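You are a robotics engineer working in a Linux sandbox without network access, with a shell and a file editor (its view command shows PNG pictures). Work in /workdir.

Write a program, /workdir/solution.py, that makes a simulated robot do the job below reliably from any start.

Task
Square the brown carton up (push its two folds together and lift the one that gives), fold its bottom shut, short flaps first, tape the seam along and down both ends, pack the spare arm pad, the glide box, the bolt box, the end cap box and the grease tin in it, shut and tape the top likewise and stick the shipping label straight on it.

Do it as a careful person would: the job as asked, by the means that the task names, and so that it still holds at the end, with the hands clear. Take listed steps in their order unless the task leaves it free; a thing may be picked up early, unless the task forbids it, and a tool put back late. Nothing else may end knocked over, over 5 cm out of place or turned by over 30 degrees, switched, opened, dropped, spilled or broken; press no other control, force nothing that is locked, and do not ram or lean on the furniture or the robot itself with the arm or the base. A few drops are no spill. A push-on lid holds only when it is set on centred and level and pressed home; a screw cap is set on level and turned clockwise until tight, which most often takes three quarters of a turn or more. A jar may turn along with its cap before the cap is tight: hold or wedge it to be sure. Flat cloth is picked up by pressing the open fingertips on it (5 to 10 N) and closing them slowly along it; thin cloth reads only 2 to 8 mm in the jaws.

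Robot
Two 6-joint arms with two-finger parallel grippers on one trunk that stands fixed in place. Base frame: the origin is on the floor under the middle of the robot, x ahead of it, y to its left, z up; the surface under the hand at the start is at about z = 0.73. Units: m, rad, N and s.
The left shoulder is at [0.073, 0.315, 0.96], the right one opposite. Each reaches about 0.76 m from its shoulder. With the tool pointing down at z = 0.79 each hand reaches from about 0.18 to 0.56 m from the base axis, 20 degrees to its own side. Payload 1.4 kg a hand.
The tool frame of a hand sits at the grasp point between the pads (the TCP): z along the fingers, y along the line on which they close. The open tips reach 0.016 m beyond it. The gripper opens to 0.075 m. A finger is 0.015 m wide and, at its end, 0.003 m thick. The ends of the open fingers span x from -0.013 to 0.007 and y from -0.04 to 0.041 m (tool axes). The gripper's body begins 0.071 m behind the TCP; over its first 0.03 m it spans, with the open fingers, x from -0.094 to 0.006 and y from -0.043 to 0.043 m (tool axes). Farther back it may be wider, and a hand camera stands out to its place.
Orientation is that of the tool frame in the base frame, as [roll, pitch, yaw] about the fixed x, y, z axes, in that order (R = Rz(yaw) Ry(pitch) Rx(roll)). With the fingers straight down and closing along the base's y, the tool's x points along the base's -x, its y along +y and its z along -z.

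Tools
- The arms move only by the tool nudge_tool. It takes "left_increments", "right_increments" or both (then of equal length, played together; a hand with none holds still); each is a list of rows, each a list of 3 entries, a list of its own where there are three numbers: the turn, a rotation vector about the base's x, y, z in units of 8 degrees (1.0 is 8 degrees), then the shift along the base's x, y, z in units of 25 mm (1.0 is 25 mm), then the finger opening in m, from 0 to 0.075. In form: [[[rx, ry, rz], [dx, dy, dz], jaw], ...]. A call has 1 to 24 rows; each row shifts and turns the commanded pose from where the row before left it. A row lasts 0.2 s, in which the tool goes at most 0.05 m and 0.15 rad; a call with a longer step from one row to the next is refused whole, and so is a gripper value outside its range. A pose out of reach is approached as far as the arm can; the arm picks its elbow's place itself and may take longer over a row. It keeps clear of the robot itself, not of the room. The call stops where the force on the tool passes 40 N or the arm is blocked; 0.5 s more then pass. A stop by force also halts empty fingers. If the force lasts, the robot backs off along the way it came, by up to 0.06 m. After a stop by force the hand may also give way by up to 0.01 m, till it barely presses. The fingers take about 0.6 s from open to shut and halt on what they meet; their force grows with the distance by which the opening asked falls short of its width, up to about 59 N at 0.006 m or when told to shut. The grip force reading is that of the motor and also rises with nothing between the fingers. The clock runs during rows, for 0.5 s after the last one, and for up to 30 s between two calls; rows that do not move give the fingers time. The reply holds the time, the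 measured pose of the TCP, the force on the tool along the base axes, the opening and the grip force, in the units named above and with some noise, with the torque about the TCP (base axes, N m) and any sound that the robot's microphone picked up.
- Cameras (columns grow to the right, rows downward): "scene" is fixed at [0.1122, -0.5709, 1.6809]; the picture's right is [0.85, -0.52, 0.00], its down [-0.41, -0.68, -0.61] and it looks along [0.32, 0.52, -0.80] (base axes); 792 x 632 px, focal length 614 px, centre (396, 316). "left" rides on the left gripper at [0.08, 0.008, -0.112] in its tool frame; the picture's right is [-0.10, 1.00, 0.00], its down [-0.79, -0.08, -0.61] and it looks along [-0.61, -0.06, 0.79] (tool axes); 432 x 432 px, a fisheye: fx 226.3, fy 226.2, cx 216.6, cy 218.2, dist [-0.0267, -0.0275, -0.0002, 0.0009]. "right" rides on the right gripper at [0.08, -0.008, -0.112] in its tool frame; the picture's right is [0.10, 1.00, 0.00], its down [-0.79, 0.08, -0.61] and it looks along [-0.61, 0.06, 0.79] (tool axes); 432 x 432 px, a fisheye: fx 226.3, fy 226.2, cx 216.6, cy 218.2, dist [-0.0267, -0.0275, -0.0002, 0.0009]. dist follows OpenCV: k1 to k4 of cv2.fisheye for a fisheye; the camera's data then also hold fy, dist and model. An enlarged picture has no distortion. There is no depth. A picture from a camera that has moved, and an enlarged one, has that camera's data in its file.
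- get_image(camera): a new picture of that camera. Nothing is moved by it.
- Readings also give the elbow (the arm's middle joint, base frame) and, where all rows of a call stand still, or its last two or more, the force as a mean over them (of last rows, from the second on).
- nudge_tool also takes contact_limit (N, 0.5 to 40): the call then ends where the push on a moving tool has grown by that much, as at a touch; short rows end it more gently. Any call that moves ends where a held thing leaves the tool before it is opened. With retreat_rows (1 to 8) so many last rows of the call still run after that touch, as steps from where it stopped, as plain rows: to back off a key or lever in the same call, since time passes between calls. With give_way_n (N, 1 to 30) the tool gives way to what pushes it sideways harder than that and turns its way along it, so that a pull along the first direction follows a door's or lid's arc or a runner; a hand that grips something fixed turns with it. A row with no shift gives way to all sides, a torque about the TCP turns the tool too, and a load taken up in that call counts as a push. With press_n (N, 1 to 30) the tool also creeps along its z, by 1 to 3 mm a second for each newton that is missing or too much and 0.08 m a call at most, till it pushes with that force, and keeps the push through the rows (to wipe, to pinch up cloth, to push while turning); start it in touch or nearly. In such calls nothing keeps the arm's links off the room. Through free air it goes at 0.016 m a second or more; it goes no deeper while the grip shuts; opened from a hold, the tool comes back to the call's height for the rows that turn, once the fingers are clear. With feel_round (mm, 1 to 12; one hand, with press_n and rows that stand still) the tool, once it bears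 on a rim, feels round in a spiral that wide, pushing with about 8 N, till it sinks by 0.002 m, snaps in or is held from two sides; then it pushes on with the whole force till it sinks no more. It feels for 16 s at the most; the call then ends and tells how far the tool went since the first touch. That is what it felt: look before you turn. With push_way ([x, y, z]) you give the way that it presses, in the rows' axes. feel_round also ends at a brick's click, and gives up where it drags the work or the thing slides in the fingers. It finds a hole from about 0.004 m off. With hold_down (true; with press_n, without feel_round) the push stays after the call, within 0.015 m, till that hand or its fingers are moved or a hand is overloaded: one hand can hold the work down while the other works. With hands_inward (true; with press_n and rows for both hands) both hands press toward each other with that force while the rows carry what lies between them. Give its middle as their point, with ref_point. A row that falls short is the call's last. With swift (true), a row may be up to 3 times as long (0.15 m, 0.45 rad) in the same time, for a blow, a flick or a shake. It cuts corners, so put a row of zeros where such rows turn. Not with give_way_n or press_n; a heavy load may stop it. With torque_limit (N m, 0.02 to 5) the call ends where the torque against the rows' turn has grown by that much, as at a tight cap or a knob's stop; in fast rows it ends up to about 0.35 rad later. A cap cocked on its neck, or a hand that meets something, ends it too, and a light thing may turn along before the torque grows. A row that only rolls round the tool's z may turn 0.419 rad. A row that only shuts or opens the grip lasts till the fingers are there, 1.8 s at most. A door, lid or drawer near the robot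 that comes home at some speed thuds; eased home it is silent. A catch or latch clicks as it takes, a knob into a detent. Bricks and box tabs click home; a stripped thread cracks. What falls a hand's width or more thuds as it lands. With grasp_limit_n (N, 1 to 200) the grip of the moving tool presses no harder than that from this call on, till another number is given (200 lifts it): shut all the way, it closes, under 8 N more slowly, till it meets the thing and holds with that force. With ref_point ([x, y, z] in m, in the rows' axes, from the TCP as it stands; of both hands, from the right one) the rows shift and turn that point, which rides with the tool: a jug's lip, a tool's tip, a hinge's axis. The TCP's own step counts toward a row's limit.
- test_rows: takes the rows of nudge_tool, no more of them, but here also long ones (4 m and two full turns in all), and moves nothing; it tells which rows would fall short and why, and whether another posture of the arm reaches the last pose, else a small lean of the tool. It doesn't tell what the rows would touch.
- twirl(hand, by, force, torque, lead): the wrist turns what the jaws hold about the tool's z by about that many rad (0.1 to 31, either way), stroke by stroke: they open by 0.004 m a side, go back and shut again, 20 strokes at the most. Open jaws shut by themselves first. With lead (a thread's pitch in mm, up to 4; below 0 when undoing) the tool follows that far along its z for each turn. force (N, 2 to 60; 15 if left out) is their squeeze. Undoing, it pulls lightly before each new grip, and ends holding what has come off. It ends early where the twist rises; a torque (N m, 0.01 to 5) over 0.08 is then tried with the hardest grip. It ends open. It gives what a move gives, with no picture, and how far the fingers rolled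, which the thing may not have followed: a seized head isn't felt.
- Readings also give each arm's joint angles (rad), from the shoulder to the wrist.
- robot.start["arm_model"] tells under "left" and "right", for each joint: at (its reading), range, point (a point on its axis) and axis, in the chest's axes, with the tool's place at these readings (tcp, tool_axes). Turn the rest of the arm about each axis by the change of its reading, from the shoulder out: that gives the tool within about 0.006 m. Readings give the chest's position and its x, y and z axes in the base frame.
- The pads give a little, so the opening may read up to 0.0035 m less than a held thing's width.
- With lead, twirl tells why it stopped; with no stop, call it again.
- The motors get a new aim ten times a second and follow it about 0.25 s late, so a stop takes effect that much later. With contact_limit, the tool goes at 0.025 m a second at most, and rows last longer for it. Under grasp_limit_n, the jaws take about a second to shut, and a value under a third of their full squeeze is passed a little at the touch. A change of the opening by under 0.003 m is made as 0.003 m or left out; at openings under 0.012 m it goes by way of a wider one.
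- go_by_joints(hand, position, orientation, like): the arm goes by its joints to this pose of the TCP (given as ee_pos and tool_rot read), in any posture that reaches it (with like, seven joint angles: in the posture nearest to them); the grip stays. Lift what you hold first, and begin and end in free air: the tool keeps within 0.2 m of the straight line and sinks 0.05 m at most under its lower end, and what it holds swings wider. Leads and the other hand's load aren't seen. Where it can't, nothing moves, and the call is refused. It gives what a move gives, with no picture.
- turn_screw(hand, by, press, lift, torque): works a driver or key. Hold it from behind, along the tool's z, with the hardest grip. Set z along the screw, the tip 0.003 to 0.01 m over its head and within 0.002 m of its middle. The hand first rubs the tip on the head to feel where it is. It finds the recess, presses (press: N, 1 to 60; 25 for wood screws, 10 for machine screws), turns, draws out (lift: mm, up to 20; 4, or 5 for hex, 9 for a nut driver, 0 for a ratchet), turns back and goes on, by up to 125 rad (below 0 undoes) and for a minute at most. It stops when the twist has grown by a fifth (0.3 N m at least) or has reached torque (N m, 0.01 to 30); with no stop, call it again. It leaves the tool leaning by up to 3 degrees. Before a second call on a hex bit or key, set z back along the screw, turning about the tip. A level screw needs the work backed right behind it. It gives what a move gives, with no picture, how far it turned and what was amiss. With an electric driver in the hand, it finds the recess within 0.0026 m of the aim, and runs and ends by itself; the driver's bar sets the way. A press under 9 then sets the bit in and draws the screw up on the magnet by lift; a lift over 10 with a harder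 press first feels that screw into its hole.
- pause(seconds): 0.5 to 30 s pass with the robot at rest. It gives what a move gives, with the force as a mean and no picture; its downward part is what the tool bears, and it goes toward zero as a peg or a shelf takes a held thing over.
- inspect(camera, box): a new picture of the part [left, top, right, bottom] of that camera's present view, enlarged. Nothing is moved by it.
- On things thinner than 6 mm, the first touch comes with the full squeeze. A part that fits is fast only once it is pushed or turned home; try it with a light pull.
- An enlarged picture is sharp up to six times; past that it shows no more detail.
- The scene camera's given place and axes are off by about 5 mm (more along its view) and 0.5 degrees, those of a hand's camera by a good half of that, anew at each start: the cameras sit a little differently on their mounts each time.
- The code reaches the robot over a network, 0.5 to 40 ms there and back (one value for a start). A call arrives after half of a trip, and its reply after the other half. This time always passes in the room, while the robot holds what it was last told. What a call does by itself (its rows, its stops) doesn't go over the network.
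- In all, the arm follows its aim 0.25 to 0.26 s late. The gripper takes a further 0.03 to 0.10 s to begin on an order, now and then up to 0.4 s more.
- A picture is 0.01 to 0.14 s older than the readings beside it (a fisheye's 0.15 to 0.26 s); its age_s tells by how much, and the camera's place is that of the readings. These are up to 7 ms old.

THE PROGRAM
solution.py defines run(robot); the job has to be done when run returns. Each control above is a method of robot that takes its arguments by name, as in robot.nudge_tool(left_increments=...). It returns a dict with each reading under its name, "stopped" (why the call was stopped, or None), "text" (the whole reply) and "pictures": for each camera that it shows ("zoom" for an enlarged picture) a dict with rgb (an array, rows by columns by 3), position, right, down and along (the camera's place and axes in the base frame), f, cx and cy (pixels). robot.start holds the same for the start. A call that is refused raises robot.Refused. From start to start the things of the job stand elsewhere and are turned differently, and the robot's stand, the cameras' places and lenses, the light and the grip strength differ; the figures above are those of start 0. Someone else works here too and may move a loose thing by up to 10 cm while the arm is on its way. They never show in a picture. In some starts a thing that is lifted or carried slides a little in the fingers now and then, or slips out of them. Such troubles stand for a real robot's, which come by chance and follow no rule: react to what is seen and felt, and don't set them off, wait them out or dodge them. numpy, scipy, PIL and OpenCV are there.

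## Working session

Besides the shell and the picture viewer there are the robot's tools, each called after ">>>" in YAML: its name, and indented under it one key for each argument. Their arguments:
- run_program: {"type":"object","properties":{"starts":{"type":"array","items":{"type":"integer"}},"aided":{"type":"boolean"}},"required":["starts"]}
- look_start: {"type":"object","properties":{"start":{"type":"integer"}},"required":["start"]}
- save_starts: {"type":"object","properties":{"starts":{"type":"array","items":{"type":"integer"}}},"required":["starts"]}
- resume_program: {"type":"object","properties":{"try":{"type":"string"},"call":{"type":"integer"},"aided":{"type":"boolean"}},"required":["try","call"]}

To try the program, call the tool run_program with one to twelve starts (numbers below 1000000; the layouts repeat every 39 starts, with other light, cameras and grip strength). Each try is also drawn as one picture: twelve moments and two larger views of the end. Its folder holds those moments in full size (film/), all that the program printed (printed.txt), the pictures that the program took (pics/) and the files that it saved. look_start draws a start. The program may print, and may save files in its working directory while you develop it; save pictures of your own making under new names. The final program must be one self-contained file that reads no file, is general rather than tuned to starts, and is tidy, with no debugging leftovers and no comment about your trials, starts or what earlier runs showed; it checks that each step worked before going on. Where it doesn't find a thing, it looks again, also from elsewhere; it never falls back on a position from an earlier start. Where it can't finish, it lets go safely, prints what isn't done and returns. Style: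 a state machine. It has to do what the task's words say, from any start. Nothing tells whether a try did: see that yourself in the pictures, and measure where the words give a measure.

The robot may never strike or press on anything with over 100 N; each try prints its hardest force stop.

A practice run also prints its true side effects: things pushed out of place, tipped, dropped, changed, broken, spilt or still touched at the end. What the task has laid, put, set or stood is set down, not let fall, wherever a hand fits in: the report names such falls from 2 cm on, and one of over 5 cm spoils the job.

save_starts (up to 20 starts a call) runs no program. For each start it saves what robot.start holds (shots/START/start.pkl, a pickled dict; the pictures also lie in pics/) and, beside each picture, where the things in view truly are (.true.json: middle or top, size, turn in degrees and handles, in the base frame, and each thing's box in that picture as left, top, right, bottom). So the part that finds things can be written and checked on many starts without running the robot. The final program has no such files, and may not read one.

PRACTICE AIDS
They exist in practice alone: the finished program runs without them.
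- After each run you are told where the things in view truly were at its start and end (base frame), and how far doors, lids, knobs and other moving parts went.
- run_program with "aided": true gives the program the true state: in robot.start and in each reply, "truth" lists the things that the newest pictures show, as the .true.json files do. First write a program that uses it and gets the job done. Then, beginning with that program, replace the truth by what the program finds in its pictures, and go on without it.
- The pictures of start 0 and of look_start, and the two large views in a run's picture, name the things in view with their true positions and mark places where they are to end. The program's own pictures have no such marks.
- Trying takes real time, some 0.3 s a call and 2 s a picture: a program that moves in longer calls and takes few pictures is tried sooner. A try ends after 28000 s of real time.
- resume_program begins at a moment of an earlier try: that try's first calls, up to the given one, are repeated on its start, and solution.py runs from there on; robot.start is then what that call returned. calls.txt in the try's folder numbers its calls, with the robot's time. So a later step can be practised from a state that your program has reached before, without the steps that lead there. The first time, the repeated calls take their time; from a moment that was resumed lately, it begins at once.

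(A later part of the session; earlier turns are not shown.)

```bash
cd /workdir/dev; cat rig0.py job2.py
```

```text
import pickle, time
np.set_printoptions(precision=3,suppress=True,linewidth=170)
LOG=open('log.txt','w')
def log(*a):
    print(*a,file=LOG); LOG.flush()

def project(cam,P):
    P=np.atleast_2d(P)-cam['position']
    x,y,z=P@cam['right'],P@cam['down'],P@cam['along']
    if cam.get('model')=='fisheye':
        r=np.hypot(x,y)+1e-12; t=np.arctan2(r,z); k=cam['dist']
        d=t*(1+k[0]*t**2+k[1]*t**4+k[2]*t**6+k[3]*t**8)
        return np.column_stack([cam['cx']+cam['f']*d*x/r,cam['cy']+cam['fy']*d*y/r])
    return np.column_stack([cam['cx']+cam['f']*x/z,cam['cy']+cam['f']*y/z])

def tip(p,z,x): return tool(vec(*p)-0.016*unit(z),z,vec(*x))
WATCH=['brown carton','brown carton inside']
STIFF=vec(80,80,80,10,10,10)
FRICTION=vec(0.006,0.021,0.0165,0.017,0.02,0.014)
STRICT=True
class Abort(Exception): pass
class Rig:
    def __init__(s,robot,state=None):
        s.robot=robot; s.last=robot.start; s.n=0; s.T={}; s.hist=[]; s.k=0; s.marks={}; s.mount={}
        if state: s.__dict__.update(state)
        else:
            s.cmd={h:read_pose(s.last,h) for h in HANDS}
            s.jaw={h:0.075 for h in HANDS}; s.goal=dict(s.cmd); s.push={h:np.zeros(3) for h in HANDS}; s.pushed=dict(s.push); s.weight={}; s.point={h:vec(0,0,0.014) for h in HANDS}; s.lead={h:np.zeros(6) for h in HANDS}; s.bias={h:np.zeros(6) for h in HANDS}
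            pic=(robot.start.get('pictures') or {}).get('scene') or s.call('get_image',camera='scene')['pictures']['scene']
            s.scene={k:v for k,v in pic.items() if k!='rgb'}; s.size=pic['rgb'].shape[:2]
            s.take(robot.start)
    def mark(s,name,**kw):
        s.call('pause',seconds=0.5)
        st=dict(cmd={h:s.cmd[h].copy() for h in HANDS},jaw=dict(s.jaw),goal=s.goal,push=s.push,pushed=s.pushed,weight=s.weight,point=s.point,lead=s.lead,bias=s.bias,scene=s.scene,size=s.size,T=dict(s.T),n=s.n,box=getattr(s,'box',None),stage=name,mount=s.mount,H=getattr(s,'H',None),**kw)
        s.marks[name]=pickle.loads(pickle.dumps(st)); pickle.dump(s.marks,open('marks.pkl','wb')); log('MARK',name,'call',s.n)
    def take(s,r):
        for t in r.get('truth') or []: s.T[t['name']]=dict(t,at=s.n)
    def call(s,name,**kw):
        s.n+=1
        r=getattr(s.robot,name)(**kw)
        if 'left_ee_pos' in r: s.last=r
        if name in('get_image','inspect'): s.take(r)
        odd={k:v for k,v in r.items() if not(k.startswith('left_') or k.startswith('right_') or k.startswith('chest') or 'stops so far' in k or 'joints allow' in k or 'times; it' in k or k in('text','clock','pictures','truth','taken')) and v is not None}
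        if odd: log('   !',s.n,name,str(odd)[:200])
        return r
    def pose(s,h): return read_pose(s.last,h)
    def force(s,h): return np.array(s.last.get(h+'_mean force',s.last[h+'_contact_force']))
    def say(s,tag,hands=HANDS):
        for h in hands:
            T=s.pose(h); C=s.goal[h]
            log(f'{s.n:3d} {tag:8s}{h[0]} p',T[:3,3],'dp',((T-C)[:3,3]*1000).round(0).astype(int),'dr',(rotvec(T[:3,:3]@C[:3,:3].T)/DEG).round(1),'F',s.force(h).round(0).astype(int),'L',s.load(h).round(1),'j %.4f %.0f'%(s.last[h+'_opening'],s.last[h+'_finger_force']))
    def rows(s,paths,jaws=None,rest=2,forces={},**kw):
        paths={h:list(p)+[p[-1]]*rest for h,p in paths.items()}
        n=max(len(p) for p in paths.values()); plan={h:[] for h in paths}; warned=0
        q={h:inverse(h,s.goal[h])[0] for h in paths}; prev={h:s.cmd[h] for h in paths}; lead={h:s.lead[h].copy() for h in paths}
        for k in range(n):
            nxt={}
            for h,p in paths.items():
                T=p[min(k,len(p)-1)]; qn,m=inverse(h,T)
                if m<0 and not warned: warned=1; log('   unreachable',h,k,qn)
                lead[h]=np.clip(lead[h]+(qn-q[h])/0.004,-1,1); q[h]=qn
                if h in forces: s.push[h]=s.pushed[h]=np.array(forces[h][min(k,len(forces[h])-1)],float)
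                j=(jaws or {}).get(h,s.jaw[h]); j=j[min(k,len(j)-1)] if np.ndim(j) else j
                nxt[h]=forward(h,np.clip(qn+lead[h]*FRICTION+s.bias[h]+s.offset(h,qn,(k+1)/max(1,min(n-rest,4))),JOINT_LOW+0.004,JOINT_HIGH-0.004))[0],j,T,lead[h].copy()
            m=max(1,*[int(np.ceil(max(np.linalg.norm((nxt[h][0]-prev[h])[:3,3])/0.049,np.linalg.norm(rotvec(nxt[h][0][:3,:3]@prev[h][:3,:3].T))/0.148))) for h in paths])
            for h in paths:
                plan[h]+=[(blend(prev[h],nxt[h][0],(i+1)/m),)+nxt[h][1:] for i in range(m)]; prev[h]=nxt[h][0]
        for h in paths: s.pushed[h]=s.push[h].copy()
        n=len(plan[h]); size=int(np.ceil(n/np.ceil(n/24)))
        for i in range(0,n,size):
            args={}
            for h,p in plan.items():
                rows=[]
                for T,j,goal,ld in p[i:i+size]:
                    rows.append([(rotvec(T[:3,:3]@s.cmd[h][:3,:3].T)/(8*DEG)).tolist(),((T-s.cmd[h])[:3,3]/0.025).tolist(),float(j)])
                    s.cmd[h],s.jaw[h],s.goal[h],s.lead[h]=T,j,goal,ld
                args[h+'_increments']=rows
            r=s.call('nudge_tool',**args,**kw)
            s.hist.append((dict(s.cmd),{k:v for k,v in r.items() if k not in('text','truth')})); pickle.dump(s.hist,open('hist.pkl','wb'))
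            if any('out of reach' in k and 'short by 0.00' not in str(v) for k,v in r.items()) and STRICT: log(r['text'][:600]); raise Abort()
            if r['stopped']:
                for h in paths: s.cmd[h]=s.goal[h]=s.pose(h); s.lead[h]=np.zeros(6); s.bias[h]=np.zeros(6)
                break
        return r
    def offset(s,h,q,u=1):
        T,P,A=forward(h,q); F=s.pushed[h]+min(u,1)*(s.push[h]-s.pushed[h])
        tau=np.cross(A,apply(T,s.point[h])-P)@F
        if s.weight.get(h): tau=tau+np.cross(A,apply(T,s.weight[h][1])-P)@Z*s.weight[h][0]
        return tau/STIFF
    def load(s,h):
        q=inverse(h,s.pose(h))[0]; T,P,A=forward(h,q)
        d=inverse(h,s.cmd[h])[0]-q-s.lead[h]*FRICTION
        if s.weight.get(h): d=d-np.cross(A,apply(T,s.weight[h][1])-P)@Z*s.weight[h][0]/STIFF
        J=np.cross(A,apply(T,s.point[h])-P)/STIFF[:,None]
        return np.linalg.lstsq(J/FRICTION[:,None],d/FRICTION,rcond=None)[0]
    def settle(s,*hands,tol=0.004,n=2):
        for _ in range(n):
            todo={}
            for h in hands:
                e=inverse(h,s.goal[h])[0]-inverse(h,s.pose(h))[0]; off=np.abs(e)>tol
                if off.any():
                    same=off&(np.sign(e)*s.lead[h]>0.5)
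                    s.bias[h]=s.bias[h]+np.where(off,np.where(same,1,0.7)*e,0)
                    s.lead[h]=np.where(off,np.sign(e),s.lead[h]); todo[h]=[s.goal[h]]
            if not todo: return
            s.rows(todo)
    def move(s,step=0.03,ang=0.12,jaws=None,kw={},**goals):
        """goals: hand -> pose or list of way poses (same count)"""
        goals={h:(g if isinstance(g,list) else [g]) for h,g in goals.items()}
        paths={h:[] for h in goals}; prev={h:s.goal[h] for h in goals}
        for k in range(max(len(g) for g in goals.values())):
            nxt={h:g[min(k,len(g)-1)] for h,g in goals.items()}
            n=max(1,*[int(np.ceil(max(np.linalg.norm((nxt[h]-prev[h])[:3,3])/step,np.linalg.norm(rotvec(nxt[h][:3,:3]@prev[h][:3,:3].T))/ang)-1e-6)) for h in goals])
            for h in goals: paths[h]+=[blend(prev[h],nxt[h],(i+1)/n) for i in range(n)]
            prev=nxt
        return s.rows(paths,jaws,**kw)
    def swing(s,jaws=None,**goals):
        """joint-space move"""
        qs={h:[inverse(h,s.goal[h])[0]]+[inverse(h,t)[0] for t in (g if isinstance(g,list) else [g])] for h,g in goals.items()}
        W={h:[forward(h,a+(b-a)*u)[0] for a,b in zip(q,q[1:]) for u in np.linspace(0,1,201)[1:]] for h,q in qs.items()}
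        paths={}
        for h,w in W.items():
            p=[]; prev=s.goal[h]
            for a,b in zip(w,w[1:]):
                if np.linalg.norm((b-prev)[:3,3])>0.04 or np.linalg.norm(rotvec(b[:3,:3]@prev[:3,:3].T))>0.14: p.append(a); prev=a
            paths[h]=p+[w[-1]]
        return s.rows(paths,jaws)
    def grip(s,n=2,kw={},**jaws):
        return s.rows({h:[s.goal[h]]*n for h in jaws},jaws,**kw)
    def snap(s,name,at=None,r=0.25,cam='scene'):
        if cam!='scene' or at is None:
            rep=s.call('get_image',camera=cam); p=rep['pictures'][cam]
        else:
            c=project(s.scene,at)[0]; h=s.scene['f']*r/((at-s.scene['position'])@s.scene['along']); H,W=s.size
            w=min(h*W/H,W/2); h=min(h,H/2); x=np.clip(c[0],w,W-w); y=np.clip(c[1],h,H-h)
            rep=s.call('inspect',camera='scene',box=[int(x-w),int(y-h),int(x+w),int(y+h)]); p=rep['pictures']['zoom']
        s.k+=1; f=f's{s.k:02d}_{name}'
        cv2.imwrite(f+'.png',p['rgb'][:,:,::-1])
        pickle.dump(dict(cam={k:v for k,v in p.items() if k!='rgb'},truth=rep.get('truth'),last={k:v for k,v in s.last.items() if k not in('pictures','truth')},cmd=dict(s.cmd)),open(f+'.pkl','wb'))
        if rep.get('truth'):
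            s.box=truth_carton(rep['truth'],getattr(s,'box',None))
            log('    ',f,show_carton(s.box) if s.box else '')
        return p
    def carton(s,name='look',r=0.27):
        b=getattr(s,'box',None) or truth_carton(s.T.values())
        s.snap(name,b[0][:3,3],r); return s.box[:3]
STOP='drag'
def level(K):
    a=K[:3,0]; return frame(rot(Z*np.arctan2(a[1],a[0])),[*K[:2,3],TABLE])
def floor_frame(K,th):
    return level(K@wall_frames(th)['front'])
def poke(C,y,z,side,tilt,fw=15,x=0):
    return C@tip([x,y,z],[np.tan(fw*DEG),-side*np.tan(tilt*DEG),-1],[-1,0,0])
def least(hand,make,options,margin=0.12):
    m=[inverse(hand,make(o))[1] for o in options]
    return next((o for o,v in zip(options,m) if v>margin),options[int(np.argmax(m))])
def reach(hand,C,y,z,tilt,lo=3,x=0,after=np.eye(4)):
    "poke with the least forward lean that is in reach"
    make=lambda f:poke(C,y,z,SIDE[hand],tilt,f,x)@after
    return make(least(hand,make,np.arange(lo,50,1.0),0.13))
def corner(a): return vec(-0.12-WIDTH*np.cos(a*DEG)-CARD*np.sin(a*DEG),0.008+WIDTH*np.sin(a*DEG))
def s_open(g):
    K,th,_=g.carton(); C=floor_frame(K,th); b=C[:3,1]; x=float(np.clip(0.5-apply(C,[0,-0.3,0])[0],-0.025,0))
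    P=lambda h:apply(inv(C)@g.pose(h),0.016*Z)
    L=lambda y,z:reach('left',C,y,z,30,3,x); R=lambda y,z,t=0:reach('right',C,y,z,t,6,x)
    if not g.mount:
        g.swing(left=L(0.12,0.07),right=R(-0.23,0.08),jaws=dict(left=0,right=0)); calibrate(g,'left'); calibrate(g,'right')
    g.move(left=L(0.13,0.025),right=R(-0.299,0.03)); g.settle(*HANDS)
    el=fold_edge(g,'left',C@shift(x,0,0),0.12,0.002)-0.12; er=fold_edge(g,'right',C@shift(x,0,0),-0.29,0.012)+0.29; log('edges',round(el,4),round(er,4))
    g.move(left=L(0.128+el,0.02),right=R(-0.299+er,0.025)); g.settle(*HANDS)
    g.move(left=L(0.128+el,-0.005),right=R(-0.299+er,-0.005),step=0.008)
    zl,zr=P('left')[2],P('right')[2]+0.001
    g.push['left']=-3*Z
    g.move(left=g.goal['left'],right=R(-0.28+er,zr),step=0.005); yl,yr=P('left')[1],P('right')[1]; log('clamp %.4f %.4f %.4f z %.4f %.4f'%(yl-el,yr-er,yl-yr,zl,zr))
    def press(f,a):
        g.push['left']=-3*Z-f*b; g.push['right']=f*b
        y,z=corner(a)-corner(2)+[yr+0.00033*f,zr]
        return dict(left=L(yl-0.00033*f,zl-0.003),right=R(y,z))
    gap=lambda:np.linalg.norm(P('left')-P('right'))-yl+yr
    def note(tag):
        K,t,_=g.carton(tag); log('   ',tag,g.load('left').round(1),g.load('right').round(1),'open %.1f'%(t/DEG),'gap %.1f'%(1000*gap()),'tilt %.1f'%(K[2,1]/DEG),'y %.3f'%apply(inv(C),floor_frame(K,t)[:3,3])[1]); return t/DEG
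    def run_way(way,step=0.012): g.move(step=step,**{h:[w[h] for w in way] for h in HANDS})
    for f,a in ((5,2),(10,3),(10,11),(15,11),(20,11),(25,12),(30,12)):
        g.move(step=0.008,**press(f,a))
        if gap()<-0.012-0.001*f: log('slip'); return
        if f>10 and note('f%d'%f)>5: break
    for f,a in ((20,16),(12,22),(5,35)): g.move(step=0.008,**press(f,a))
    if note('gave')<10: return
    run_way([press(2,a) for a in range(40,86,5)]); note('upright')
    run_way([press(0,a) for a in range(80,20,-10)],0.025)
    C=C@shift(0,yl-el-0.126,0); Cl=C@shift(0,el,0); C=C@shift(0,er,0); down=shift(0,-0.07,0)
    def vee(a,C=C,dz=0,dy=0):
        t=np.interp(a,[40,90],[25,32]); y,z=corner(a)+[dy,dz]
        return reach('right',C,y+0.03*np.cos(t*DEG)+0.06*np.sin(t*DEG)**2/np.cos(t*DEG)*np.interp(a,[60,90],[1,0]),z-0.03*np.sin(t*DEG),t,15,x)
    g.move(right=[R(-0.30,0.085,15),R(-0.30,0.13,25)])
    g.move(right=reach('right',C,-0.275,0.12,25,15,x),jaws=dict(right=0.06))
    g.move(right=vee(15,dy=-0.025),step=0.015)
    g.move(right=vee(15,dy=0.005),step=0.01); g.push['right']=3*b
    g.rows(dict(right=[vee(a) for a in range(18,62,4)]))
    g.push['right']=1.5*b-2*Z
    g.rows(dict(right=[vee(a) for a in range(62,91,4)])); note('90')
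    g.push['left']=0*Z; g.push['right']=1.5*b-1*Z; C1=C@down
    g.move(left=reach('left',Cl,0.126,0.018,30,13,x),right=vee(90),step=0.008)
    g.move(left=reach('left',Cl@down,0.122,0.018,30,13,x),right=vee(90,C1),step=0.012)
    g.push['right']=1.5*b-3*Z; g.move(right=vee(92,C1))
    return 'crease'
def s_crease(g):
    K,th,_=g.carton(); C=floor_frame(K,th); b=C[:3,1]
    def top(a,dz=0): return reach('left',C,-0.03-WIDTH*np.cos(a*DEG),0.004+0.004*np.sin(a*DEG)+WIDTH*np.sin(a*DEG)+dz,15,10)
    g.move(left=[reach('left',C,0.16,0.05,30,15),reach('left',C,0.16,0.21,30,15),top(th/DEG,0.03)]); g.carton('leftover')
    g.move(left=top(th/DEG,-0.002),step=0.008); g.push['left']=-4*Z+1*b; g.move(left=g.goal['left']); g.say('press')
    g.push['right']=0*Z
    g.move(right=[shift(*(-0.03*b+0.02*Z))@g.goal['right'],shift(*(-0.09*b+0.07*Z))@g.goal['right']]); g.carton('handed')
    g.rows(dict(left=[top(a) for a in range(92,113,4)])); g.push['left']=-1*Z; g.carton('112')
    g.rows(dict(left=[top(a) for a in range(116,141,4)])); g.say('over',['left']); g.carton('over')
    g.push['left']=0*Z
    g.rows(dict(left=[top(a,0.006) for a in range(136,102,-4)]+[top(100,0.03),top(100,0.07)])); g.carton('free')
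    return 'stand'
def s_stand(g):
    K,th,_=g.carton(); C=level(K); y=-0.085*np.cos(th); D=frame(np.eye(3),[0.55,C[1,3],TABLE]); D[:3,:3]=rot(Z*np.arctan2(C[1,3],0.55))
    def pusher(h,C,x,z): return least_pose(h,lambda f:C@tip([x,y+SIDE[h]*0.085,z],[np.tan(f*DEG),-SIDE[h]*0.25,-1],-X),range(15,45))
    g.move(**{h:pusher(h,C,-0.17,0.22) for h in HANDS},jaws=dict(left=0,right=0)); g.move(**{h:pusher(h,C,-0.165,0.16) for h in HANDS})
    g.move(step=0.015,**{h:[pusher(h,C,-0.145,0.16),pusher(h,D,-0.145,0.16)] for h in HANDS}); g.carton('pushed')
    return 'pinch'
def least_pose(h,make,options,margin=0.1): return make(least(h,make,options,margin))
def s_pinch(g):
    K,th,_=g.carton(); C=level(K); W=wall_frames(th); s=vec(0,-np.cos(th),np.sin(th))
    def pinch(h,phi,depth=0.022):
        z=np.cos(phi*DEG)*X-np.sin(phi*DEG)*s
        return C@tip([-0.133+depth,SIDE[h]*0.122,K[2,3]-TABLE],z,-s-0.3*X)
    phi={h:least(h,lambda p:pinch(h,p,-0.015),range(24,60,2),0.06) for h in HANDS}; log(phi)
    g.move(**{h:[shift(0,0,0.05)@pinch(h,45,-0.04),pinch(h,phi[h],-0.015)] for h in HANDS},jaws=dict(left=0.05,right=0.05)); g.settle(*HANDS); g.say('before'); g.carton('before')
< truncated lines 233-234 >
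...ip(n=5,left=0,right=0,kw=dict(grasp_limit_n=20)); g.say('pinch'); g.carton('pinch')
    P0=apply(C,[-0.111,0,K[2,3]-TABLE]); yaw0=np.arctan2(C[1,0],C[0,0]); goal=vec(0.45,-0.02); YAW=42*DEG
    def hold(rho,dz=0):
        u=rho/90; rho*=DEG; z=TABLE+0.248*np.sin(rho)+0.089*np.cos(rho)+dz; xy=P0[:2]+(goal-P0[:2])*min(1,u*1.8)
        return {h:frame(rot(Z*(yaw0+(YAW-yaw0)*u**2))@rot(Y*rho),[*xy,z])@tool([-0.007,SIDE[h]*0.122,0],[np.cos(phi[h]*DEG),0,-np.sin(phi[h]*DEG)],-Z-0.3*X)@shift(0,0,-0.008) for h in HANDS}
    def go(way): g.move(**{h:[w[h] for w in way] for h in HANDS})
    go([hold(r,0.015) for r in np.linspace(4,44,11)]+[hold(48,0.008),hold(50,0)]); g.say('up'); g.carton('up')
    for h in HANDS:
        g.grip(n=2,**{h:0.016}); phi[h]=-24; g.move(**{h:hold(50)[h]}); g.grip(n=4,**{h:0}); g.say('regrip'); g.carton('regrip')
    go([hold(r,0.006) for r in np.linspace(54,90,10)]); g.say('erect'); g.carton('erect'); go([hold(90,-0.002)])
    g.grip(n=2,left=0.03,right=0.03); g.carton('let')
    g.move(**{h:shift(0,0,0.04)@g.goal[h] for h in HANDS}); g.carton('clear')
    return 'short'
def upright(K):
    return shift(0,0,K[2,3]-TABLE)@floor(K)
def on_flap(side,a,r,half,z0,off=0.004):
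    a*=DEG; return side*(half-r*np.sin(a)+off*np.cos(a)),z0+r*np.cos(a)+off*np.sin(a)
def s_short(g):
    if g.n==395:
        for h in HANDS: g.cmd[h]=g.goal[h]=g.pose(h); g.bias[h]=np.zeros(6); g.lead[h]=np.zeros(6)
    K,th,_=g.carton(); U=upright(K)
    def at(h,a,r=None,off=0.007):
        s=SIDE[h]; y,z=on_flap(s,a,r or np.interp(a,[0,60,140],[0.068,0.062,0.054]),0.12,0.047,off); lean=np.interp(a,[0,90,140],[25,25,5])*DEG
        return least_pose(h,lambda f:U@tip([-0.015,y,z],[np.tan(f*DEG),-s*np.tan(lean),-1],-X),range(0,60,2),0.13)
    def implied(h):
        p=apply(inv(U)@g.pose(h),0.016*Z); d,z=0.12-SIDE[h]*p[1],p[2]-0.047
        return (np.arctan2(d,z)+np.arcsin(0.007/np.hypot(d,z)))/DEG
    g.move(**{h:[least_pose(h,lambda f:tip([*g.goal[h][:2,3],U[2,3]+0.18],[np.tan(f*DEG),-SIDE[h]*0.5,-1],-X),range(0,70,2)),at(h,0,0.125,0.025),at(h,0,0.068,0.022)] for h in HANDS},jaws=dict(left=0,right=0))
    g.rows({h:[at(h,a) for a in np.arange(0,141,5)] for h in HANDS})
    for h in HANDS: g.push[h]=2.5*unit(SIDE[h]*U[:3,1]-0.8*Z)
    aim={h:150 for h in HANDS}
    for k in range(4):
        g.rows({h:[at(h,aim[h])]*3 for h in HANDS}); log([round(implied(h)) for h in HANDS]); g.carton('bend')
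        if min(map(implied,HANDS))>147: break
        for h in HANDS: aim[h]+=np.clip(151-implied(h),0,10)
    g.say('fold'); g.call('pause',seconds=30); g.carton('held')
    for h in HANDS: g.push[h]=0*Z
    g.rows({h:[at(h,a) for a in np.arange(140,69,-10)] for h in HANDS}); g.carton('rest')
    return 'long'
def s_long(g):
    K,th,_=g.carton(); U=upright(K); y=0.06
    R=lambda a:np.interp(a,[0,40,70,90],[0.074,0.068,0.066,0.066])
    def front(a,r=None,off=0.007,y=y,least=35):
        x,z=on_flap(-1,a,r or R(a),0.085,0.051,off)
        return least_pose('right',lambda f:U@tip([x,y,z],[np.tan(f*DEG),np.tan(30*DEG),-1],-X),range(least,60,2))
    def back(a,r=None,off=0.007):
        x,z=on_flap(1,a,r or R(a),0.085,0.051,off)
        return least_pose('left',lambda f:U@tip([x,y,z],[np.tan(f*DEG),-np.tan(45*DEG),-1],Y),range(0,60,2))
    g.move(left=[shift(0,0,0.07)@g.goal['left'],back(0,0.11,-0.07),back(0,0.11,0.03),back(0,0.075,0.022)],right=[front(0,0.075,-0.08,-0.06),front(0,0.11,-0.05,-0.07),front(0,0.11,0.03),front(0,0.052,0.022)]); g.say('before'); g.carton('before')
    c=U[:3,0]; cs=lambda a:np.cos(a*DEG); sn=lambda a:np.sin(a*DEG)
    def stroke(tag,*keys):
        "keys: back angle, r, force, front angle, r, force"
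        W=np.vstack([np.linspace(p,q,int(max(abs(p[0]-q[0]),abs(p[3]-q[3]),12)/4)+1)[1:] for p,q in zip(keys,keys[1:])])
        g.rows(dict(left=[back(w[0],w[1]) for w in W],right=[front(w[3],w[4]) for w in W]),forces=dict(left=[-w[2]*(cs(w[0])*c+sn(w[0])*Z) for w in W],right=[w[5]*(cs(w[3])*c-sn(w[3])*Z) for w in W])); g.say(tag); g.carton(tag)
    stroke('one',(0,.075,0,0,.05,0),(16,.075,5.2,10,.05,5),(34,.074,5.4,10,.05,4.5))
    stroke('two',(34,.074,5.4,10,.05,4.5),(24,.074,2,4,.05,2),(24,.05,2,4,.075,1.5),(30,.05,6,16,.075,5.2),(30,.05,5,50,.072,5.5))
    stroke('three',(30,.05,5,50,.072,5.5),(30,.072,4,48,.072,5),(50,.07,5.6,52,.07,5.6),(70,.067,5.8,70,.067,5.8))
    stroke('four',(70,.067,5.8,70,.067,5.8),(90,.066,6,90,.066,6))
    return 'shut'
def s_shut(g):
    K,th,_=g.carton(); U=upright(K); c=U[:3,0]; g.call('pause',seconds=15)
    g.push['right']=g.push['left']=0*Z
    g.move(**{h:[shift(*(SIDE[h]*0.015*c+0.04*Z))@g.goal[h],shift(*(SIDE[h]*0.03*c+0.08*Z))@g.goal[h]] for h in HANDS}); g.carton('let')
    return 'gun'
def s_hold(g):
    K,th,_=g.carton(); U=upright(K); y=0.06
    def L(a):
        x,z=on_flap(1,a,0.064,0.085,0.051,0.007); return U@tip([0,y,z],[0,-1,-1],Y),min(0.075,2*x-0.003)
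    g.move(left=shift(0,0,0.035)@L(52)[0],jaws=dict(left=0.072)); g.settle('left'); g.carton('above')
    A=range(48,93,4); g.rows(dict(left=[L(a)[0] for a in A]),jaws=dict(left=[L(a)[1] for a in A]),forces=dict(left=[-np.interp(a,[52,90],[0,13])*Z for a in A])); g.say('held',['left']); g.carton('held')
    return 'tape'
def true_gun(g):
    G=g.pose('right')@inv(g.H); g.snap('gun',G[:3,3],0.2); t=g.T['red tape gun']
    a,b=unit(G[:3,:3]@vec(-0.094,-0.015,0)),unit(vec(*t['handles'][0])-t['centre']); G=frame(rot(np.cross(a,b))@G[:3,:3],t['centre'])
    H=inv(G)@g.pose('right'); log('    gun moved',(apply(inv(H),ROLLER)-apply(inv(g.H),ROLLER))*1000); g.H=H; g.point['right']=apply(inv(H),ROLLER)
def s_tape(g):
    K,th,_=g.carton(); U=upright(K); c,b=U[:3,0],U[:3,1]; nose=np.arctan2(-b[1],-b[0]); r=0.012; top=0.055; end=0.124
    P=lambda y,z,al:gun_pose(apply(U,[0,y,z]),nose,al)@g.H
    at=lambda:apply(inv(U)@g.pose('right')@inv(g.H),ROLLER)
    def step(y,z,al,F,hold=None):
        g.push['right']=F; kw={}
        if hold is not None: g.push['left']=hold; kw=dict(left=g.goal['left'])
        n=LOG.tell(); h=g.move(right=P(y,z,al),step=0.008,**kw).get('heard'); LOG.seek(n); LOG.truncate()
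        log('  ',(at()*1000).round(0),(U[:3,:3].T@g.load('right')).round(1),h or ''); return h or ''
    g.move(right=shift(0,0,0.08)@g.goal['right']); g.swing(right=[shift(0,-0.05,0)@P(-end-0.05,0.12,60),P(-end-0.05,0.09,85)]); g.move(right=P(-end-r-0.035,0.02,88)); true_gun(g)
    g.move(right=P(-end-r-0.01,0.001,88)); g.settle('right')
    for f in (3,6): step(-end-r,0.001,88,f*b,-13*Z-0.5*f*b)
    for z in (0.023,0.045): step(-end-r,z,88,6*b+1*Z)
    step(-end-r,top+0.004,88,1*b,-13*Z); step(-end-0.006,top+r+0.002,86,0*b); step(-end+0.012,top+r+0.002,84,0*b)
    Ys=np.linspace(-0.11,0.11,12)
    for y in Ys[:6]: step(y,top+r,82,-7*Z+1*b)
    L=lambda z:U@tip([0.06,0.08,top+z],[-np.tan(35*DEG),-np.tan(55*DEG),-1],Y)
    g.push['left']=0*Z; g.move(left=shift(*(0.02*b+0.03*Z))@g.goal['left']); g.move(left=L(0.03),jaws=dict(left=0)); g.move(left=L(0.003),step=0.01); g.push['left']=-12*Z; g.move(left=L(0.003))
    for y in Ys[6:]:
        step(y,top+r,np.interp(y,[0,0.12],[78,32]),-7*Z+1*b)
        if 0.06<y<0.08: true_gun(g)
    step(0.114,top+r,30,0*Z); step(end+0.006,top+r+0.002,28,0*Z); step(end+r+0.002,top+0.002,26,0*Z); step(end+r+0.002,top-0.016,25,0*Z)
    for f in (3,6): step(end+r,top-0.016,25,-f*b,-12*Z+0.5*f*b)
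    for z in (0.017,-0.003): step(end+r,z,25,-6*b-1*Z)
    for al in range(40,71,4):
        if 'snap' in step(end+r,-0.003,al,-5*b): break
    step(end+r+0.03,-0.003,40,0*b,-12*Z)
    g.push['left']=0*Z; g.move(left=L(0.04)); g.swing(left=tool([0.38,0.36,0.98],[0.2,0,-1],-X)); g.move(right=[P(end+r+0.03,0.12,40),P(0,0.13,50),shift(0,-0.2,0)@P(-0.12,0.13,60)]); g.snap('all',K[:3,3],0.15)
    return 'park'
def s_park(g):
    G=frame(rot(Z*65*DEG),[0.44,-0.408,0.771]); up=lambda d:shift(0,0,d)@G@g.H
    g.swing(right=up(0.13)); true_gun(g); g.move(right=up(0.03)); true_gun(g); g.move(right=up(-0.002),step=0.01); g.weight['right']=None; g.point['right']=vec(0,0,0.014); g.grip(n=3,right=0.06); g.move(right=up(0.08))
    g.swing(right=tool([0.42,-0.3,0.98],[0.3,0,-1],-X),jaws=dict(right=0))
    return 'drag'
def s_drag(g):
    K,th,_=g.carton(); U=upright(K); U[2,3]=TABLE; c=U[:3,0]
    def hands(z,out=0,spin=0,U=U):
        W={}
        for h,lam,az,roll in(('left',50,-45,20),('right',50,-20,60)):
            n=SIDE[h]*U[:3,0]; p=apply(U,[0,0,z])+(0.094+out)*n; d=-np.cos(lam*DEG)*n+np.sin(lam*DEG)*(-np.cos(az*DEG)*Z+np.sin(az*DEG)*np.cross(Z,n))
            W[h]=turn(U[:3,0]*spin*DEG,p)@tip(p,d,-X)@turn(Z*roll*DEG)
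        return W
    g.move(**{h:[hands(0.21,0.03)[h],hands(0.101,0.025)[h]] for h in HANDS},jaws=dict(left=0,right=0)); g.settle(*HANDS); g.carton('beside')
    def where(tag):
        K=g.carton(tag)[0]; log('    tips',[(apply(inv(K)@g.pose(h),0.016*Z)*1000).round() for h in HANDS])
    g.move(step=0.008,**hands(0.101)); g.push.update({h:-SIDE[h]*10*c for h in HANDS}); g.move(**hands(0.101)); g.say('squeeze'); where('squeeze')
    V=frame(U[:3,:3],[0.43,-0.02,TABLE])
    g.move(step=0.012,**hands(0.125)); where('up')
    g.move(step=0.012,**hands(0.145,U=V,spin=10)); where('up')
    g.move(step=0.008,**hands(0.178,U=V,spin=15)); g.say('up'); where('up'); g.call('pause',seconds=2); where('up3')
    g.move(step=0.012,**hands(0.12,U=V,spin=15)); where('down'); g.move(step=0.008,**hands(0.088,U=V,spin=15)); g.say('down'); where('down')
    g.push['left']=g.push['right']=0*Z; g.move(**hands(0.095,0.025,U=V)); g.move(**hands(0.21,0.03,U=V)); g.carton('stood')
    return 'pack'
def side_hands(U,z,out=0):
    W={}
    for h,lam,az,roll in(('left',50,-45,20),('right',50,-20,60)):
        n=SIDE[h]*U[:3,0]; p=apply(U,[0,0,z])+(0.094+out)*n; d=-np.cos(lam*DEG)*n+np.sin(lam*DEG)*(-np.cos(az*DEG)*Z+np.sin(az*DEG)*np.cross(Z,n))
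        W[h]=tip(p,d,-X)@turn(Z*roll*DEG)
    return W
def floor(K):
    b=K[:3,1]*np.sign(K[1,1]-K[0,1]); return frame(rot(Z*(np.arctan2(b[1],b[0])-np.pi/2)),[*K[:2,3],TABLE])
def slide(g,x,y,yaw):
    U=floor(g.carton()[0]); V=frame(rot(Z*yaw*DEG),[x,y,TABLE])
    g.move(**{h:[side_hands(U,0.21,0.03)[h],side_hands(U,0.07,0.025)[h]] for h in HANDS},jaws=dict(left=0,right=0))
    g.move(step=0.008,**side_hands(U,0.07)); g.push.update({h:-SIDE[h]*7*U[:3,0] for h in HANDS}); g.move(**side_hands(U,0.07))
    g.move(step=0.012,**side_hands(V,0.07)); g.say('slid'); g.push['left']=g.push['right']=0*Z
    g.move(**{h:[side_hands(V,0.07,0.025)[h],side_hands(V,0.21,0.03)[h]] for h in HANDS}); g.carton('slid')
def s_pack(g):
    slide(g,0.375,-0.005,49); g.swing(right=tool([0.4,-0.3,0.98],[0.3,0,-1],-X))
    return 'board'
def thing(g,name):
    t=g.T[name]; return frame(rot(Z*t.get('yaw',0)*DEG),t['centre'])
def board_pose(g):
    g.snap('board',g.T['spare arm pad']['centre'],0.3); return thing(g,'spare arm pad')@shift(0,-0.095,-0.012)
def drag_board(g,p,q,f=22):
    def P(p,dz): return least_pose('left',lambda l:tip(p+dz*Z,[np.tan(l*DEG),0,-1],Y),range(0,60,2))
    g.move(left=[P(p,0.2),P(p,0.05)],jaws=dict(left=0)); g.settle('left'); g.move(left=P(p,0),step=0.01); g.push['left']=-f*Z; g.move(left=P(p,0)); g.say('press',['left'])
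    U=np.linspace(0,1,int(np.linalg.norm(q-p)/0.012)+2)
    g.rows(dict(left=[P(p+u*(q-p),0) for u in U]),forces=dict(left=[-f*Z+0.5*f*unit(q-p)*min(1,i/3) for i,u in enumerate(U)])); g.say('dragged',['left'])
    g.push['left']=0*Z; g.goal['left']=g.pose('left'); g.move(left=[shift(0,0,0.03)@g.pose('left'),P(q,0.15)])
def s_board(g):
    B=board_pose(g); log(B[:3,3]); p=apply(B,[0,0.043,0])
    drag_board(g,p,p+vec(0.43-B[0,3],0,0)); B=board_pose(g); log(B[:3,3],g.T['spare arm pad']['yaw'])
    return 'items'
ITEMS={'spare arm pad':(0.024,0.05,0,0.04,0.004),'glide box':(0.038,0.05,0,-0.04,0.004),'bolt box':(0.03,0.06,90,0.04,0.028),'grease tin':(0.03,0.052,0,-0.04,0.042),'end cap box':(0.034,0.055,90,0.04,0.058)}
def s_items(g):
    for name,(hgt,wid,ang,cx,z0) in ITEMS.items():
        g.snap('item',g.T[name]['centre'],0.2); I=thing(g,name); grab=tool([0.008,0,hgt/2+0.001],-Z,-X); up=lambda T,d:shift(0,0,d)@T
        O=max((I@turn(Z*(ang+k)*DEG) for k in ((0,180) if 'tin' not in name else (0,90,180,270))),key=lambda O:inverse('left',O@grab)[1]); H=O@grab
        over=lambda H,z:least_pose('left',lambda l:turn(np.cross(unit((H[:3,3]-SHOULDER['left'])*[1,1,0]),Z)*l*DEG,[*H[:2,3],z])@frame(H[:3,:3],[*H[:2,3],z]),range(0,50,2))
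        g.move(left=over(g.goal['left'],0.96)); g.swing(left=over(H,0.96),jaws=dict(left=0.075)); g.move(left=up(H,0.04)); g.settle('left'); g.move(left=H,step=0.012); g.settle('left')
        g.grip(n=6,left=0,kw=dict(grasp_limit_n=12)); g.say('grip',['left']); g.move(left=up(H,0.05)); g.move(left=over(H,0.97)); g.say('lifted',['left'])
        U=floor(g.carton()[0]); D=U@shift(cx,0,0.004+z0+hgt/2)@turn(-Z*90*DEG)@grab
        g.swing(left=over(D,0.97)); g.move(left=[over(D,0.91),over(D,0.86)]); g.settle('left'); g.snap('in',cam='left'); g.move(left=up(D,0.015),step=0.015); g.settle('left'); g.move(left=up(D,-0.002),step=0.006); g.say('set',['left'])
        g.grip(n=2,left=wid+0.012); g.move(left=[over(D,0.86),over(D,0.93)]); g.snap('out',cam='left'); K=g.carton()[0]; t=g.T[name]; log(name,apply(inv(floor(K)),t['centre']),t.get('yaw'))
    return 'packed'
def s_packed(g):
    slide(g,0.46,-0.04,49); g.move(**{h:shift(0,0,0.02)@g.goal[h] for h in HANDS})
    return 'short'
def gun_frame(g):
    t=g.T['red tape gun']; return frame(rot(Z*t['yaw']*DEG),t['centre'])
def s_gun(g):
    Hn=tool([-0.075,-0.015,-0.004],[np.tan(10*DEG),0,-1],-X); up=lambda T,d=0.07:shift(0,0,d)@T
    g.swing(right=tool([0.4,-0.38,0.95],[0.2,0,-1],-X),jaws=dict(right=0.06)); g.snap('gun',cam='right'); G=gun_frame(g)
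    if abs(g.T['red tape gun']['yaw'])<30: turn_gun(g,G,Hn,up)
    take_gun(g,up)
    return 'hold'
def turn_gun(g,G,Hn,up):
    g.move(right=up(G@Hn)); g.settle('right'); g.move(right=G@Hn,step=0.015); g.grip(n=5,right=0,kw=dict(grasp_limit_n=200)); g.say('grip',['right'])
    g.weight['right']=(4.3,apply(inv(Hn),[0.01,0,0])); G2=G@shift(-0.075,-0.05,0)@turn(Z*65*DEG)
    g.move(right=[up(G@Hn,0.04),up(G2@Hn,0.04)]); g.move(right=up(G2@Hn,-0.002),step=0.01); g.weight['right']=None; g.grip(n=3,right=0.06)
    g.move(right=up(G2@Hn)); g.snap('turned',cam='right')
def take_gun(g,up):
    G=gun_frame(g)
    g.H=H=tool([-0.075,-0.015,-0.004],[np.tan(12*DEG),0,-1],X)
    g.swing(right=up(G@H)); g.settle('right'); g.move(right=G@H,step=0.015); g.grip(n=5,right=0); g.say('grip',['right']); g.snap('regrip',cam='right')
    g.weight['right']=(4.3,apply(inv(H),[0.01,0,0])); g.point['right']=apply(inv(H),ROLLER)
    g.move(right=up(G@H,0.16))
def run(robot):
    g=Rig(robot,STATE); st=getattr(g,'stage','open')
    while st:
        try: st=globals()['s_'+st](g)
        except Abort: g.say('abort'); g.carton('abort'); return
        if st and st==STOP: g.mark(st); break
        if st: g.mark(st)
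```

```bash
cd /workdir/dev; cat truth.py carton.py gun.py eye0.py body.py e16.py e17.py mk.py v l t1.py
```

```text
def truth_carton(things, old=None):
    """(K, opening, flaps) from a truth list"""
    T={t['name'][13:]:t for t in things if t['name'].startswith('brown carton')}
    th=[T[w+' wall']['now'] for w in('left','right') if w+' wall' in T]+[180-T[w+' wall']['now'] for w in('back',) if w+' wall' in T]
    th=np.mean(th)*DEG if th else old[1]
    W=wall_frames(th); A=[];B=[]; fl=dict(old[2]) if old else {}
    for w in WALLS:
        t=T.get(w+' wall') if w!='front' else T.get('')
        if t: A.append(W[w][:3,3]); B.append(t['centre'])
        for e,n in((-1,'bottom'),(1,'top')):
            t=T.get(f'{w} {n} flap')
            if t:
                F=flap_frame(W[w],w,e,t['now']*DEG); fl[w,e]=t['now']
                A+=[F[:3,3],apply(F,[FLAP/2,0,0]),F[:3,3]+0.1*np.cross(F[:3,0],F[:3,2])]; B+=[t['pivot'],t['centre'],vec(*t['pivot'])+0.1*vec(*t['axis'])]
    if len(A)<3: return old
    A,B=np.array(A),np.array(B,float); a,b=A.mean(0),B.mean(0)
    R=Rotation.align_vectors(B-b,A-a)[0].as_matrix(); K=frame(R,b-R@a)
    return K,th,fl,np.abs(apply(K,A)-B).max()
def show_carton(c):
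    K,th,fl=c[:3]
    return 'K %s a%s b%s open %.0f '%(K[:3,3],K[:3,0].round(2),K[:3,1].round(2),th/DEG)+' '.join(n+':'+'/'.join('%.0f'%fl[w,e] if (w,e) in fl else '?' for w in WALLS) for e,n in((-1,'bot'),(1,'top')))


TABLE = 0.73
LENGTH, WIDTH, CARD, FLAP = 0.24, 0.17, 0.004, 0.086
CREASE = {'front': 0.051, 'back': 0.051, 'left': 0.047, 'right': 0.047}
WALLS = ('front', 'left', 'back', 'right')
SIDE = {'left': 1, 'right': -1}


def wall_frames(opening):
    """Each wall's frame in the carton's: x along the tube, y along the wall, z inward, at its middle.

    The carton's frame sits mid-tube, x toward the top, y toward the left wall, z toward the back wall."""
    rise = WIDTH * vec(0, -np.cos(opening), np.sin(opening))
    corners = np.array([-LENGTH * Y - rise, LENGTH * Y - rise, LENGTH * Y + rise, -LENGTH * Y + rise]) / 2
    frames = {}
    for name, a, b in zip(WALLS, corners, np.roll(corners, -1, 0)):
        along = unit(b - a)
        inward = np.cross(X, along)
        frames[name] = frame(np.column_stack([X, along, inward]), (a + b) / 2 - inward * CARD / 2)
    return frames


def flap_frame(wall, name, end, angle):
    """Frame on a flap's crease (end: -1 bottom, 1 top): x toward its free edge, z toward its inner face."""
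    out = end * np.cos(angle) * X + np.sin(angle) * Z
    inward = np.cos(angle) * Z - end * np.sin(angle) * X
    return wall @ frame(np.column_stack([out, np.cross(inward, out), inward]), end * CREASE[name] * X)
ROLLER=vec(0.1415,-0.0505,0)
def gun_pose(p,nose,alpha):
    """gun frame with the roller's centre at p, nose heading `nose` (angle), pitched down by alpha"""
    R=rot(Z*nose)@rot(Y*alpha*DEG)@rot(X*np.pi/2)
    return frame(R,vec(*p)-R@ROLLER)
from scipy import ndimage
def ray(cam,u):
    x,y=(u[0]-cam['cx'])/cam['f'],(u[1]-cam['cy'])/cam.get('fy',cam['f']); z=1
    if cam.get('model')=='fisheye':
        d=np.hypot(x,y)+1e-9; t=d; k=cam['dist']
        for _ in range(8): t=d/(1+k[0]*t**2+k[1]*t**4+k[2]*t**6+k[3]*t**8)
        x,y,z=x/d*np.sin(t),y/d*np.sin(t),np.cos(t)
    return unit(x*np.array(cam['right'])+y*np.array(cam['down'])+z*np.array(cam['along']))
def sample(img,uv):
    return np.stack([ndimage.map_coordinates(img[...,c].astype(float),[uv[:,1],uv[:,0]],order=1,mode='nearest') for c in range(3)],-1)
def hand_view(g,h):
    p=dict(g.call('get_image',camera=h)['pictures'][h]); p['position']=np.array(p['position'])+g.pose(h)[:3,:3]@g.mount.get(h,np.zeros(3)); return p
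def calibrate(g,h):
    "closed jaws, bright background"
    T=g.pose(h); A=apply(T,[0.006,0,0.0155]); p=g.call('get_image',camera=h)['pictures'][h]; u=project(p,A)[0]
    z=g.call('inspect',camera=h,box=[int(u[0]-30),int(u[1]-24),int(u[0]+30),int(u[1]+36)])['pictures']['zoom']
    G=cv2.GaussianBlur(z['rgb'][...,0].astype(np.float32),(0,0),1.5); H,W=G.shape
    dark=np.median(G[-20:,W//2-30:W//2+30]); light=np.median(G[:60]); lab,_=ndimage.label(G<dark+0.4*(light-dark)); m=lab==np.bincount(lab[-10:,W//2-40:W//2+40].ravel())[1:].argmax()+1
    top=np.nonzero(m.any(1))[0][0]; x=np.nonzero(m[top+8:top+16])[1].mean()
    r=ray(z,(x,top)); d=A-z['position']; e=d-r*(d@r); g.mount[h]=T[:3,:3].T@e; log('mount',h,g.mount[h]*1000)
def fold_edge(g,h,C,y,z):
    "where the silhouette of the fold is, in C's y"
    p=hand_view(g,h); s=SIDE[h]; d=np.arange(-0.025,0.025,0.0004); xs=np.linspace(-0.04,-0.012,10)
    P=np.array([[x,y+s*k,z] for x in xs for k in d]); c=sample(p['rgb'],project(p,apply(C,P))).reshape(len(xs),len(d),3).mean(0)
    ch=(c[:,0]-c[:,2])/c.sum(1); lo=ch[20:].min(); i=20+np.argmax(ch[20:]<(np.median(ch[:20])+lo)/2)
    return y+s*d[i]
def chain(a, b, r, n):
    return np.column_stack([np.linspace(a, b, n), np.full(n, r)])
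HAND_BALLS = np.vstack([chain((-0.044, 0, -0.166), (-0.044, 0, -0.11), 0.035, 3), chain((0, 0, -0.1), (0.095, 0, -0.125), 0.016, 4)]
    + [chain((-0.078, y, -0.08), (-0.01, y, -0.08), 0.02, 4) for y in (-0.026, 0.026)]
    + [chain((-0.003, 0, 0.008), (-0.015, 0, -0.05), 0.012, 4), chain((-0.012, 0, -0.012), (-0.06, 0, -0.055), 0.014, 4)])
GUN_BALLS = np.vstack([chain((-0.14, -0.015, 0), (-0.03, -0.015, 0), 0.019, 6), chain((0.1415, -0.0505, -0.016), (0.1415, -0.0505, 0.016), 0.014, 3), chain((0.11, -0.025, -0.01), (0.11, -0.025, 0.01), 0.026, 2)]
    + [[[0.036 + 0.028 * np.cos(a), 0.009 + 0.028 * np.sin(a), 0, 0.03] for a in np.arange(8) * np.pi / 4]])
def placed(T, balls):
    return np.column_stack([apply(T, balls[:, :3]), balls[:, 3]])
def arm_balls(hand, T):
    _, p, _ = forward(hand, inverse(hand, T)[0])
    return np.vstack([chain(p[1], p[2], 0.05, 7), chain(p[2], p[3], 0.045, 7), chain(p[3], p[4], 0.04, 3), placed(T, HAND_BALLS)])
def gap(A, B):
    return (np.linalg.norm(A[:, None, :3] - B[None, :, :3], axis=2) - A[:, 3:] - B[:, 3]).min()
def s_label(g):
    g.snap('leaflet',vec(0.78,-0.05,0.79),0.09)
    slide(g,0.47,-0.06,88); g.swing(left=tool([0.38,0.36,0.98],[0.2,0,-1],-X))
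    L=thing(g,'shipping label')@turn(Z*90*DEG); phi=20*DEG
    def grab(L,back=0,up=0): return max((L@tip([-0.057+0.018-back,0,up],[np.cos(phi),0,-np.sin(phi)],s*Y) for s in(-1,)),key=lambda T:inverse('right',T)[1])
    for s in(1,-1): log(inverse('right',L@tip([-0.04,0,0],[np.cos(phi),0,-np.sin(phi)],s*Y)))
    g.swing(right=grab(L,0.05,0.06),jaws=dict(right=0.03)); g.move(right=grab(L,0.035,0)); g.settle('right'); g.snap('before',cam='right'); g.move(right=grab(L),step=0.01); g.settle('right'); g.snap('in',cam='right')
    g.grip(n=5,right=0,kw=dict(grasp_limit_n=20)); g.say('pinch',['right']); g.snap('pinch',L[:3,3],0.12)
    g.move(right=grab(L,0.02,0.015),step=0.008); g.say('peel',['right']); g.snap('peel',L[:3,3],0.12); g.move(right=[grab(L,0.07,0.03),grab(L,0.08,0.09)],step=0.015); g.say('off',['right']); g.snap('off',g.pose('right')[:3,3]+[0.04,0,0],0.12); g.snap('off',cam='right'); log(g.T['shipping label'])
    g.L=L
    return 'stick'
def s_stick(g):
    U=floor(g.carton()[0]); L=U@shift(-0.04,0,0.107)@turn(-Z*90*DEG); phi=20*DEG
    grab=lambda back=0,up=0:L@tip([-0.057+0.018-back,0,up],[np.cos(phi),0,-np.sin(phi)],-Y)
    g.swing(right=grab(0,0.08)); g.snap('over',L[:3,3],0.14); g.move(right=grab(0,0.035),step=0.01); g.snap('low',L[:3,3],0.14); g.move(right=grab(0,0.008),step=0.008); g.say('down',['right']); g.snap('down',L[:3,3],0.14); log(g.T['shipping label'])
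    g.grip(n=3,right=0.008); g.snap('open',L[:3,3],0.14); g.move(right=[grab(0.03,0.008),grab(0.05,0.06)],step=0.008); g.snap('away',L[:3,3],0.14); log(g.T['shipping label'],L[:3,3])
    return 'end'
STOP='end'
def park(h): return tool([0.33,SIDE[h]*0.42,1.0],[0.25,-SIDE[h]*0.1,-1],-X)
def run(robot):
    g=Rig(robot,STATE); rng=np.random.default_rng(1)
    g.swing(left=park('left'),right=park('right')); g.snap('scene'); g.snap('park',cam='left'); g.snap('park',cam='right')
    c=g.box[0][:3,3]
    for h in HANDS:
        for k in range(12):
            while True:
                p=vec(rng.uniform(.33,.55),c[1]+SIDE[h]*rng.uniform(-.05,.25),rng.uniform(.87,1.0)); z=unit(c+[*rng.uniform(-.06,.06,2),0]-p)
                T=tool(p,z,-X)@turn(Z*rng.uniform(-1.8,1.8))@turn(Y*0.1); q,m=inverse(h,T); q0=inverse(h,g.goal[h])[0]
                if m<0.1: continue
                B=[placed(forward(h,q0+u*(q-q0))[0],HAND_BALLS) for u in np.linspace(0,1,12)]; B=np.vstack(B)
                if (B[:,2]-B[:,3]).min()>0.84 and B[:,0].min()>0.2 and B[:,0].max()<0.62 and (SIDE[h]*B[:,1]).min()>-0.2: break
            g.swing(jaws={h:[0.075,0][k%2]},**{h:T}); g.snap('p',cam=h)
        g.swing(**{h:park(h)})
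STRICT=False
"""mk.py exp.py [run mark]: build solution.py for an experiment"""
import sys,pickle,base64,os
d=os.path.dirname(os.path.abspath(__file__))
src=open(d+'/kin.py').read()+'\n'+open(d+'/carton.py').read()+open(d+'/truth.py').read()+open(d+'/gun.py').read()+open(d+'/rig0.py').read()+open(d+'/eye0.py').read()+'\nSTATE=None\n'
if len(sys.argv)>2:
    import glob
    run=glob.glob(d+'/../runs/%s*'%sys.argv[2])[0]
    st=pickle.load(open(run+'/marks.pkl','rb'))[sys.argv[3]]
    src+='import base64\nSTATE=pickle.loads(base64.b64decode(%r))\n'%base64.b64encode(pickle.dumps(st))
    print('resume',os.path.basename(run),'call',st['n'])
src+=open(sys.argv[1]).read()
compile(src,'solution.py','exec')
open(d+'/../solution.py','w').write(src)
#!/bin/bash
# v cols scale [glob] : montage of last run's snaps + log
R=$(ls -d /workdir/runs/* | tail -1); [ -n "$RUN" ] && R=$(ls -d /workdir/runs/$RUN*| head -1)
cd $R; echo $R; [ -z "$Q" ] && cat log.txt | cut -c1-260
python3 /workdir/dev/montage.py /workdir/view/m.png ${1:-3} ${2:-0.5} $(eval ls ${3:-s*.png})
#!/bin/bash
# l n [width]: logs of the last n runs without snapshot lines
for r in $(ls -dtr /workdir/runs/* | tail -${1:-1}); do echo $r; grep -v '^     s[0-9]' $r/log.txt | cut -c1-${2:-200}; done
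exec(open('/workdir/dev/lab.py').read())
S={c:[] for c in range(10)}
for run in glob.glob('/workdir/runs/061*'):
    D=[load(f) for f in sorted(glob.glob(run+'/s*.pkl'))]; things=[t for d in D for t in d['truth']]
    parts=true_carton_parts(truth_carton(things))+[p for n,T in true_poses(things).items() for p in placed(T,SHAPES[n])]
    for d in D[:3]:
        v=View(d['cam']); g=v.table_grey(); H,W=v.free.shape
        uv=np.stack(np.meshgrid(np.arange(W),np.arange(H)),-1).reshape(-1,2)
        col=cast(parts,v.pose[:3,3],v.rays(uv))[1].reshape(H,W); L=v.logs-g; s=''
        if W<500: v.free[200:]=0
        for c in range(1,10):
            m=cv2.erode(((col==c)&(v.free>0)).astype(np.uint8),np.ones((7,7)))>0
            if m.sum()>20: l=L[m]; s+=' %d:%5.2f %5.2f %5.2f'%(c,np.median(l[:,0]-l[:,1]),np.median(l[:,2]-l[:,1]),np.median(l[:,1]))
            else: s+=' '*20
        print(run[-2:],g.round(2),s)
```

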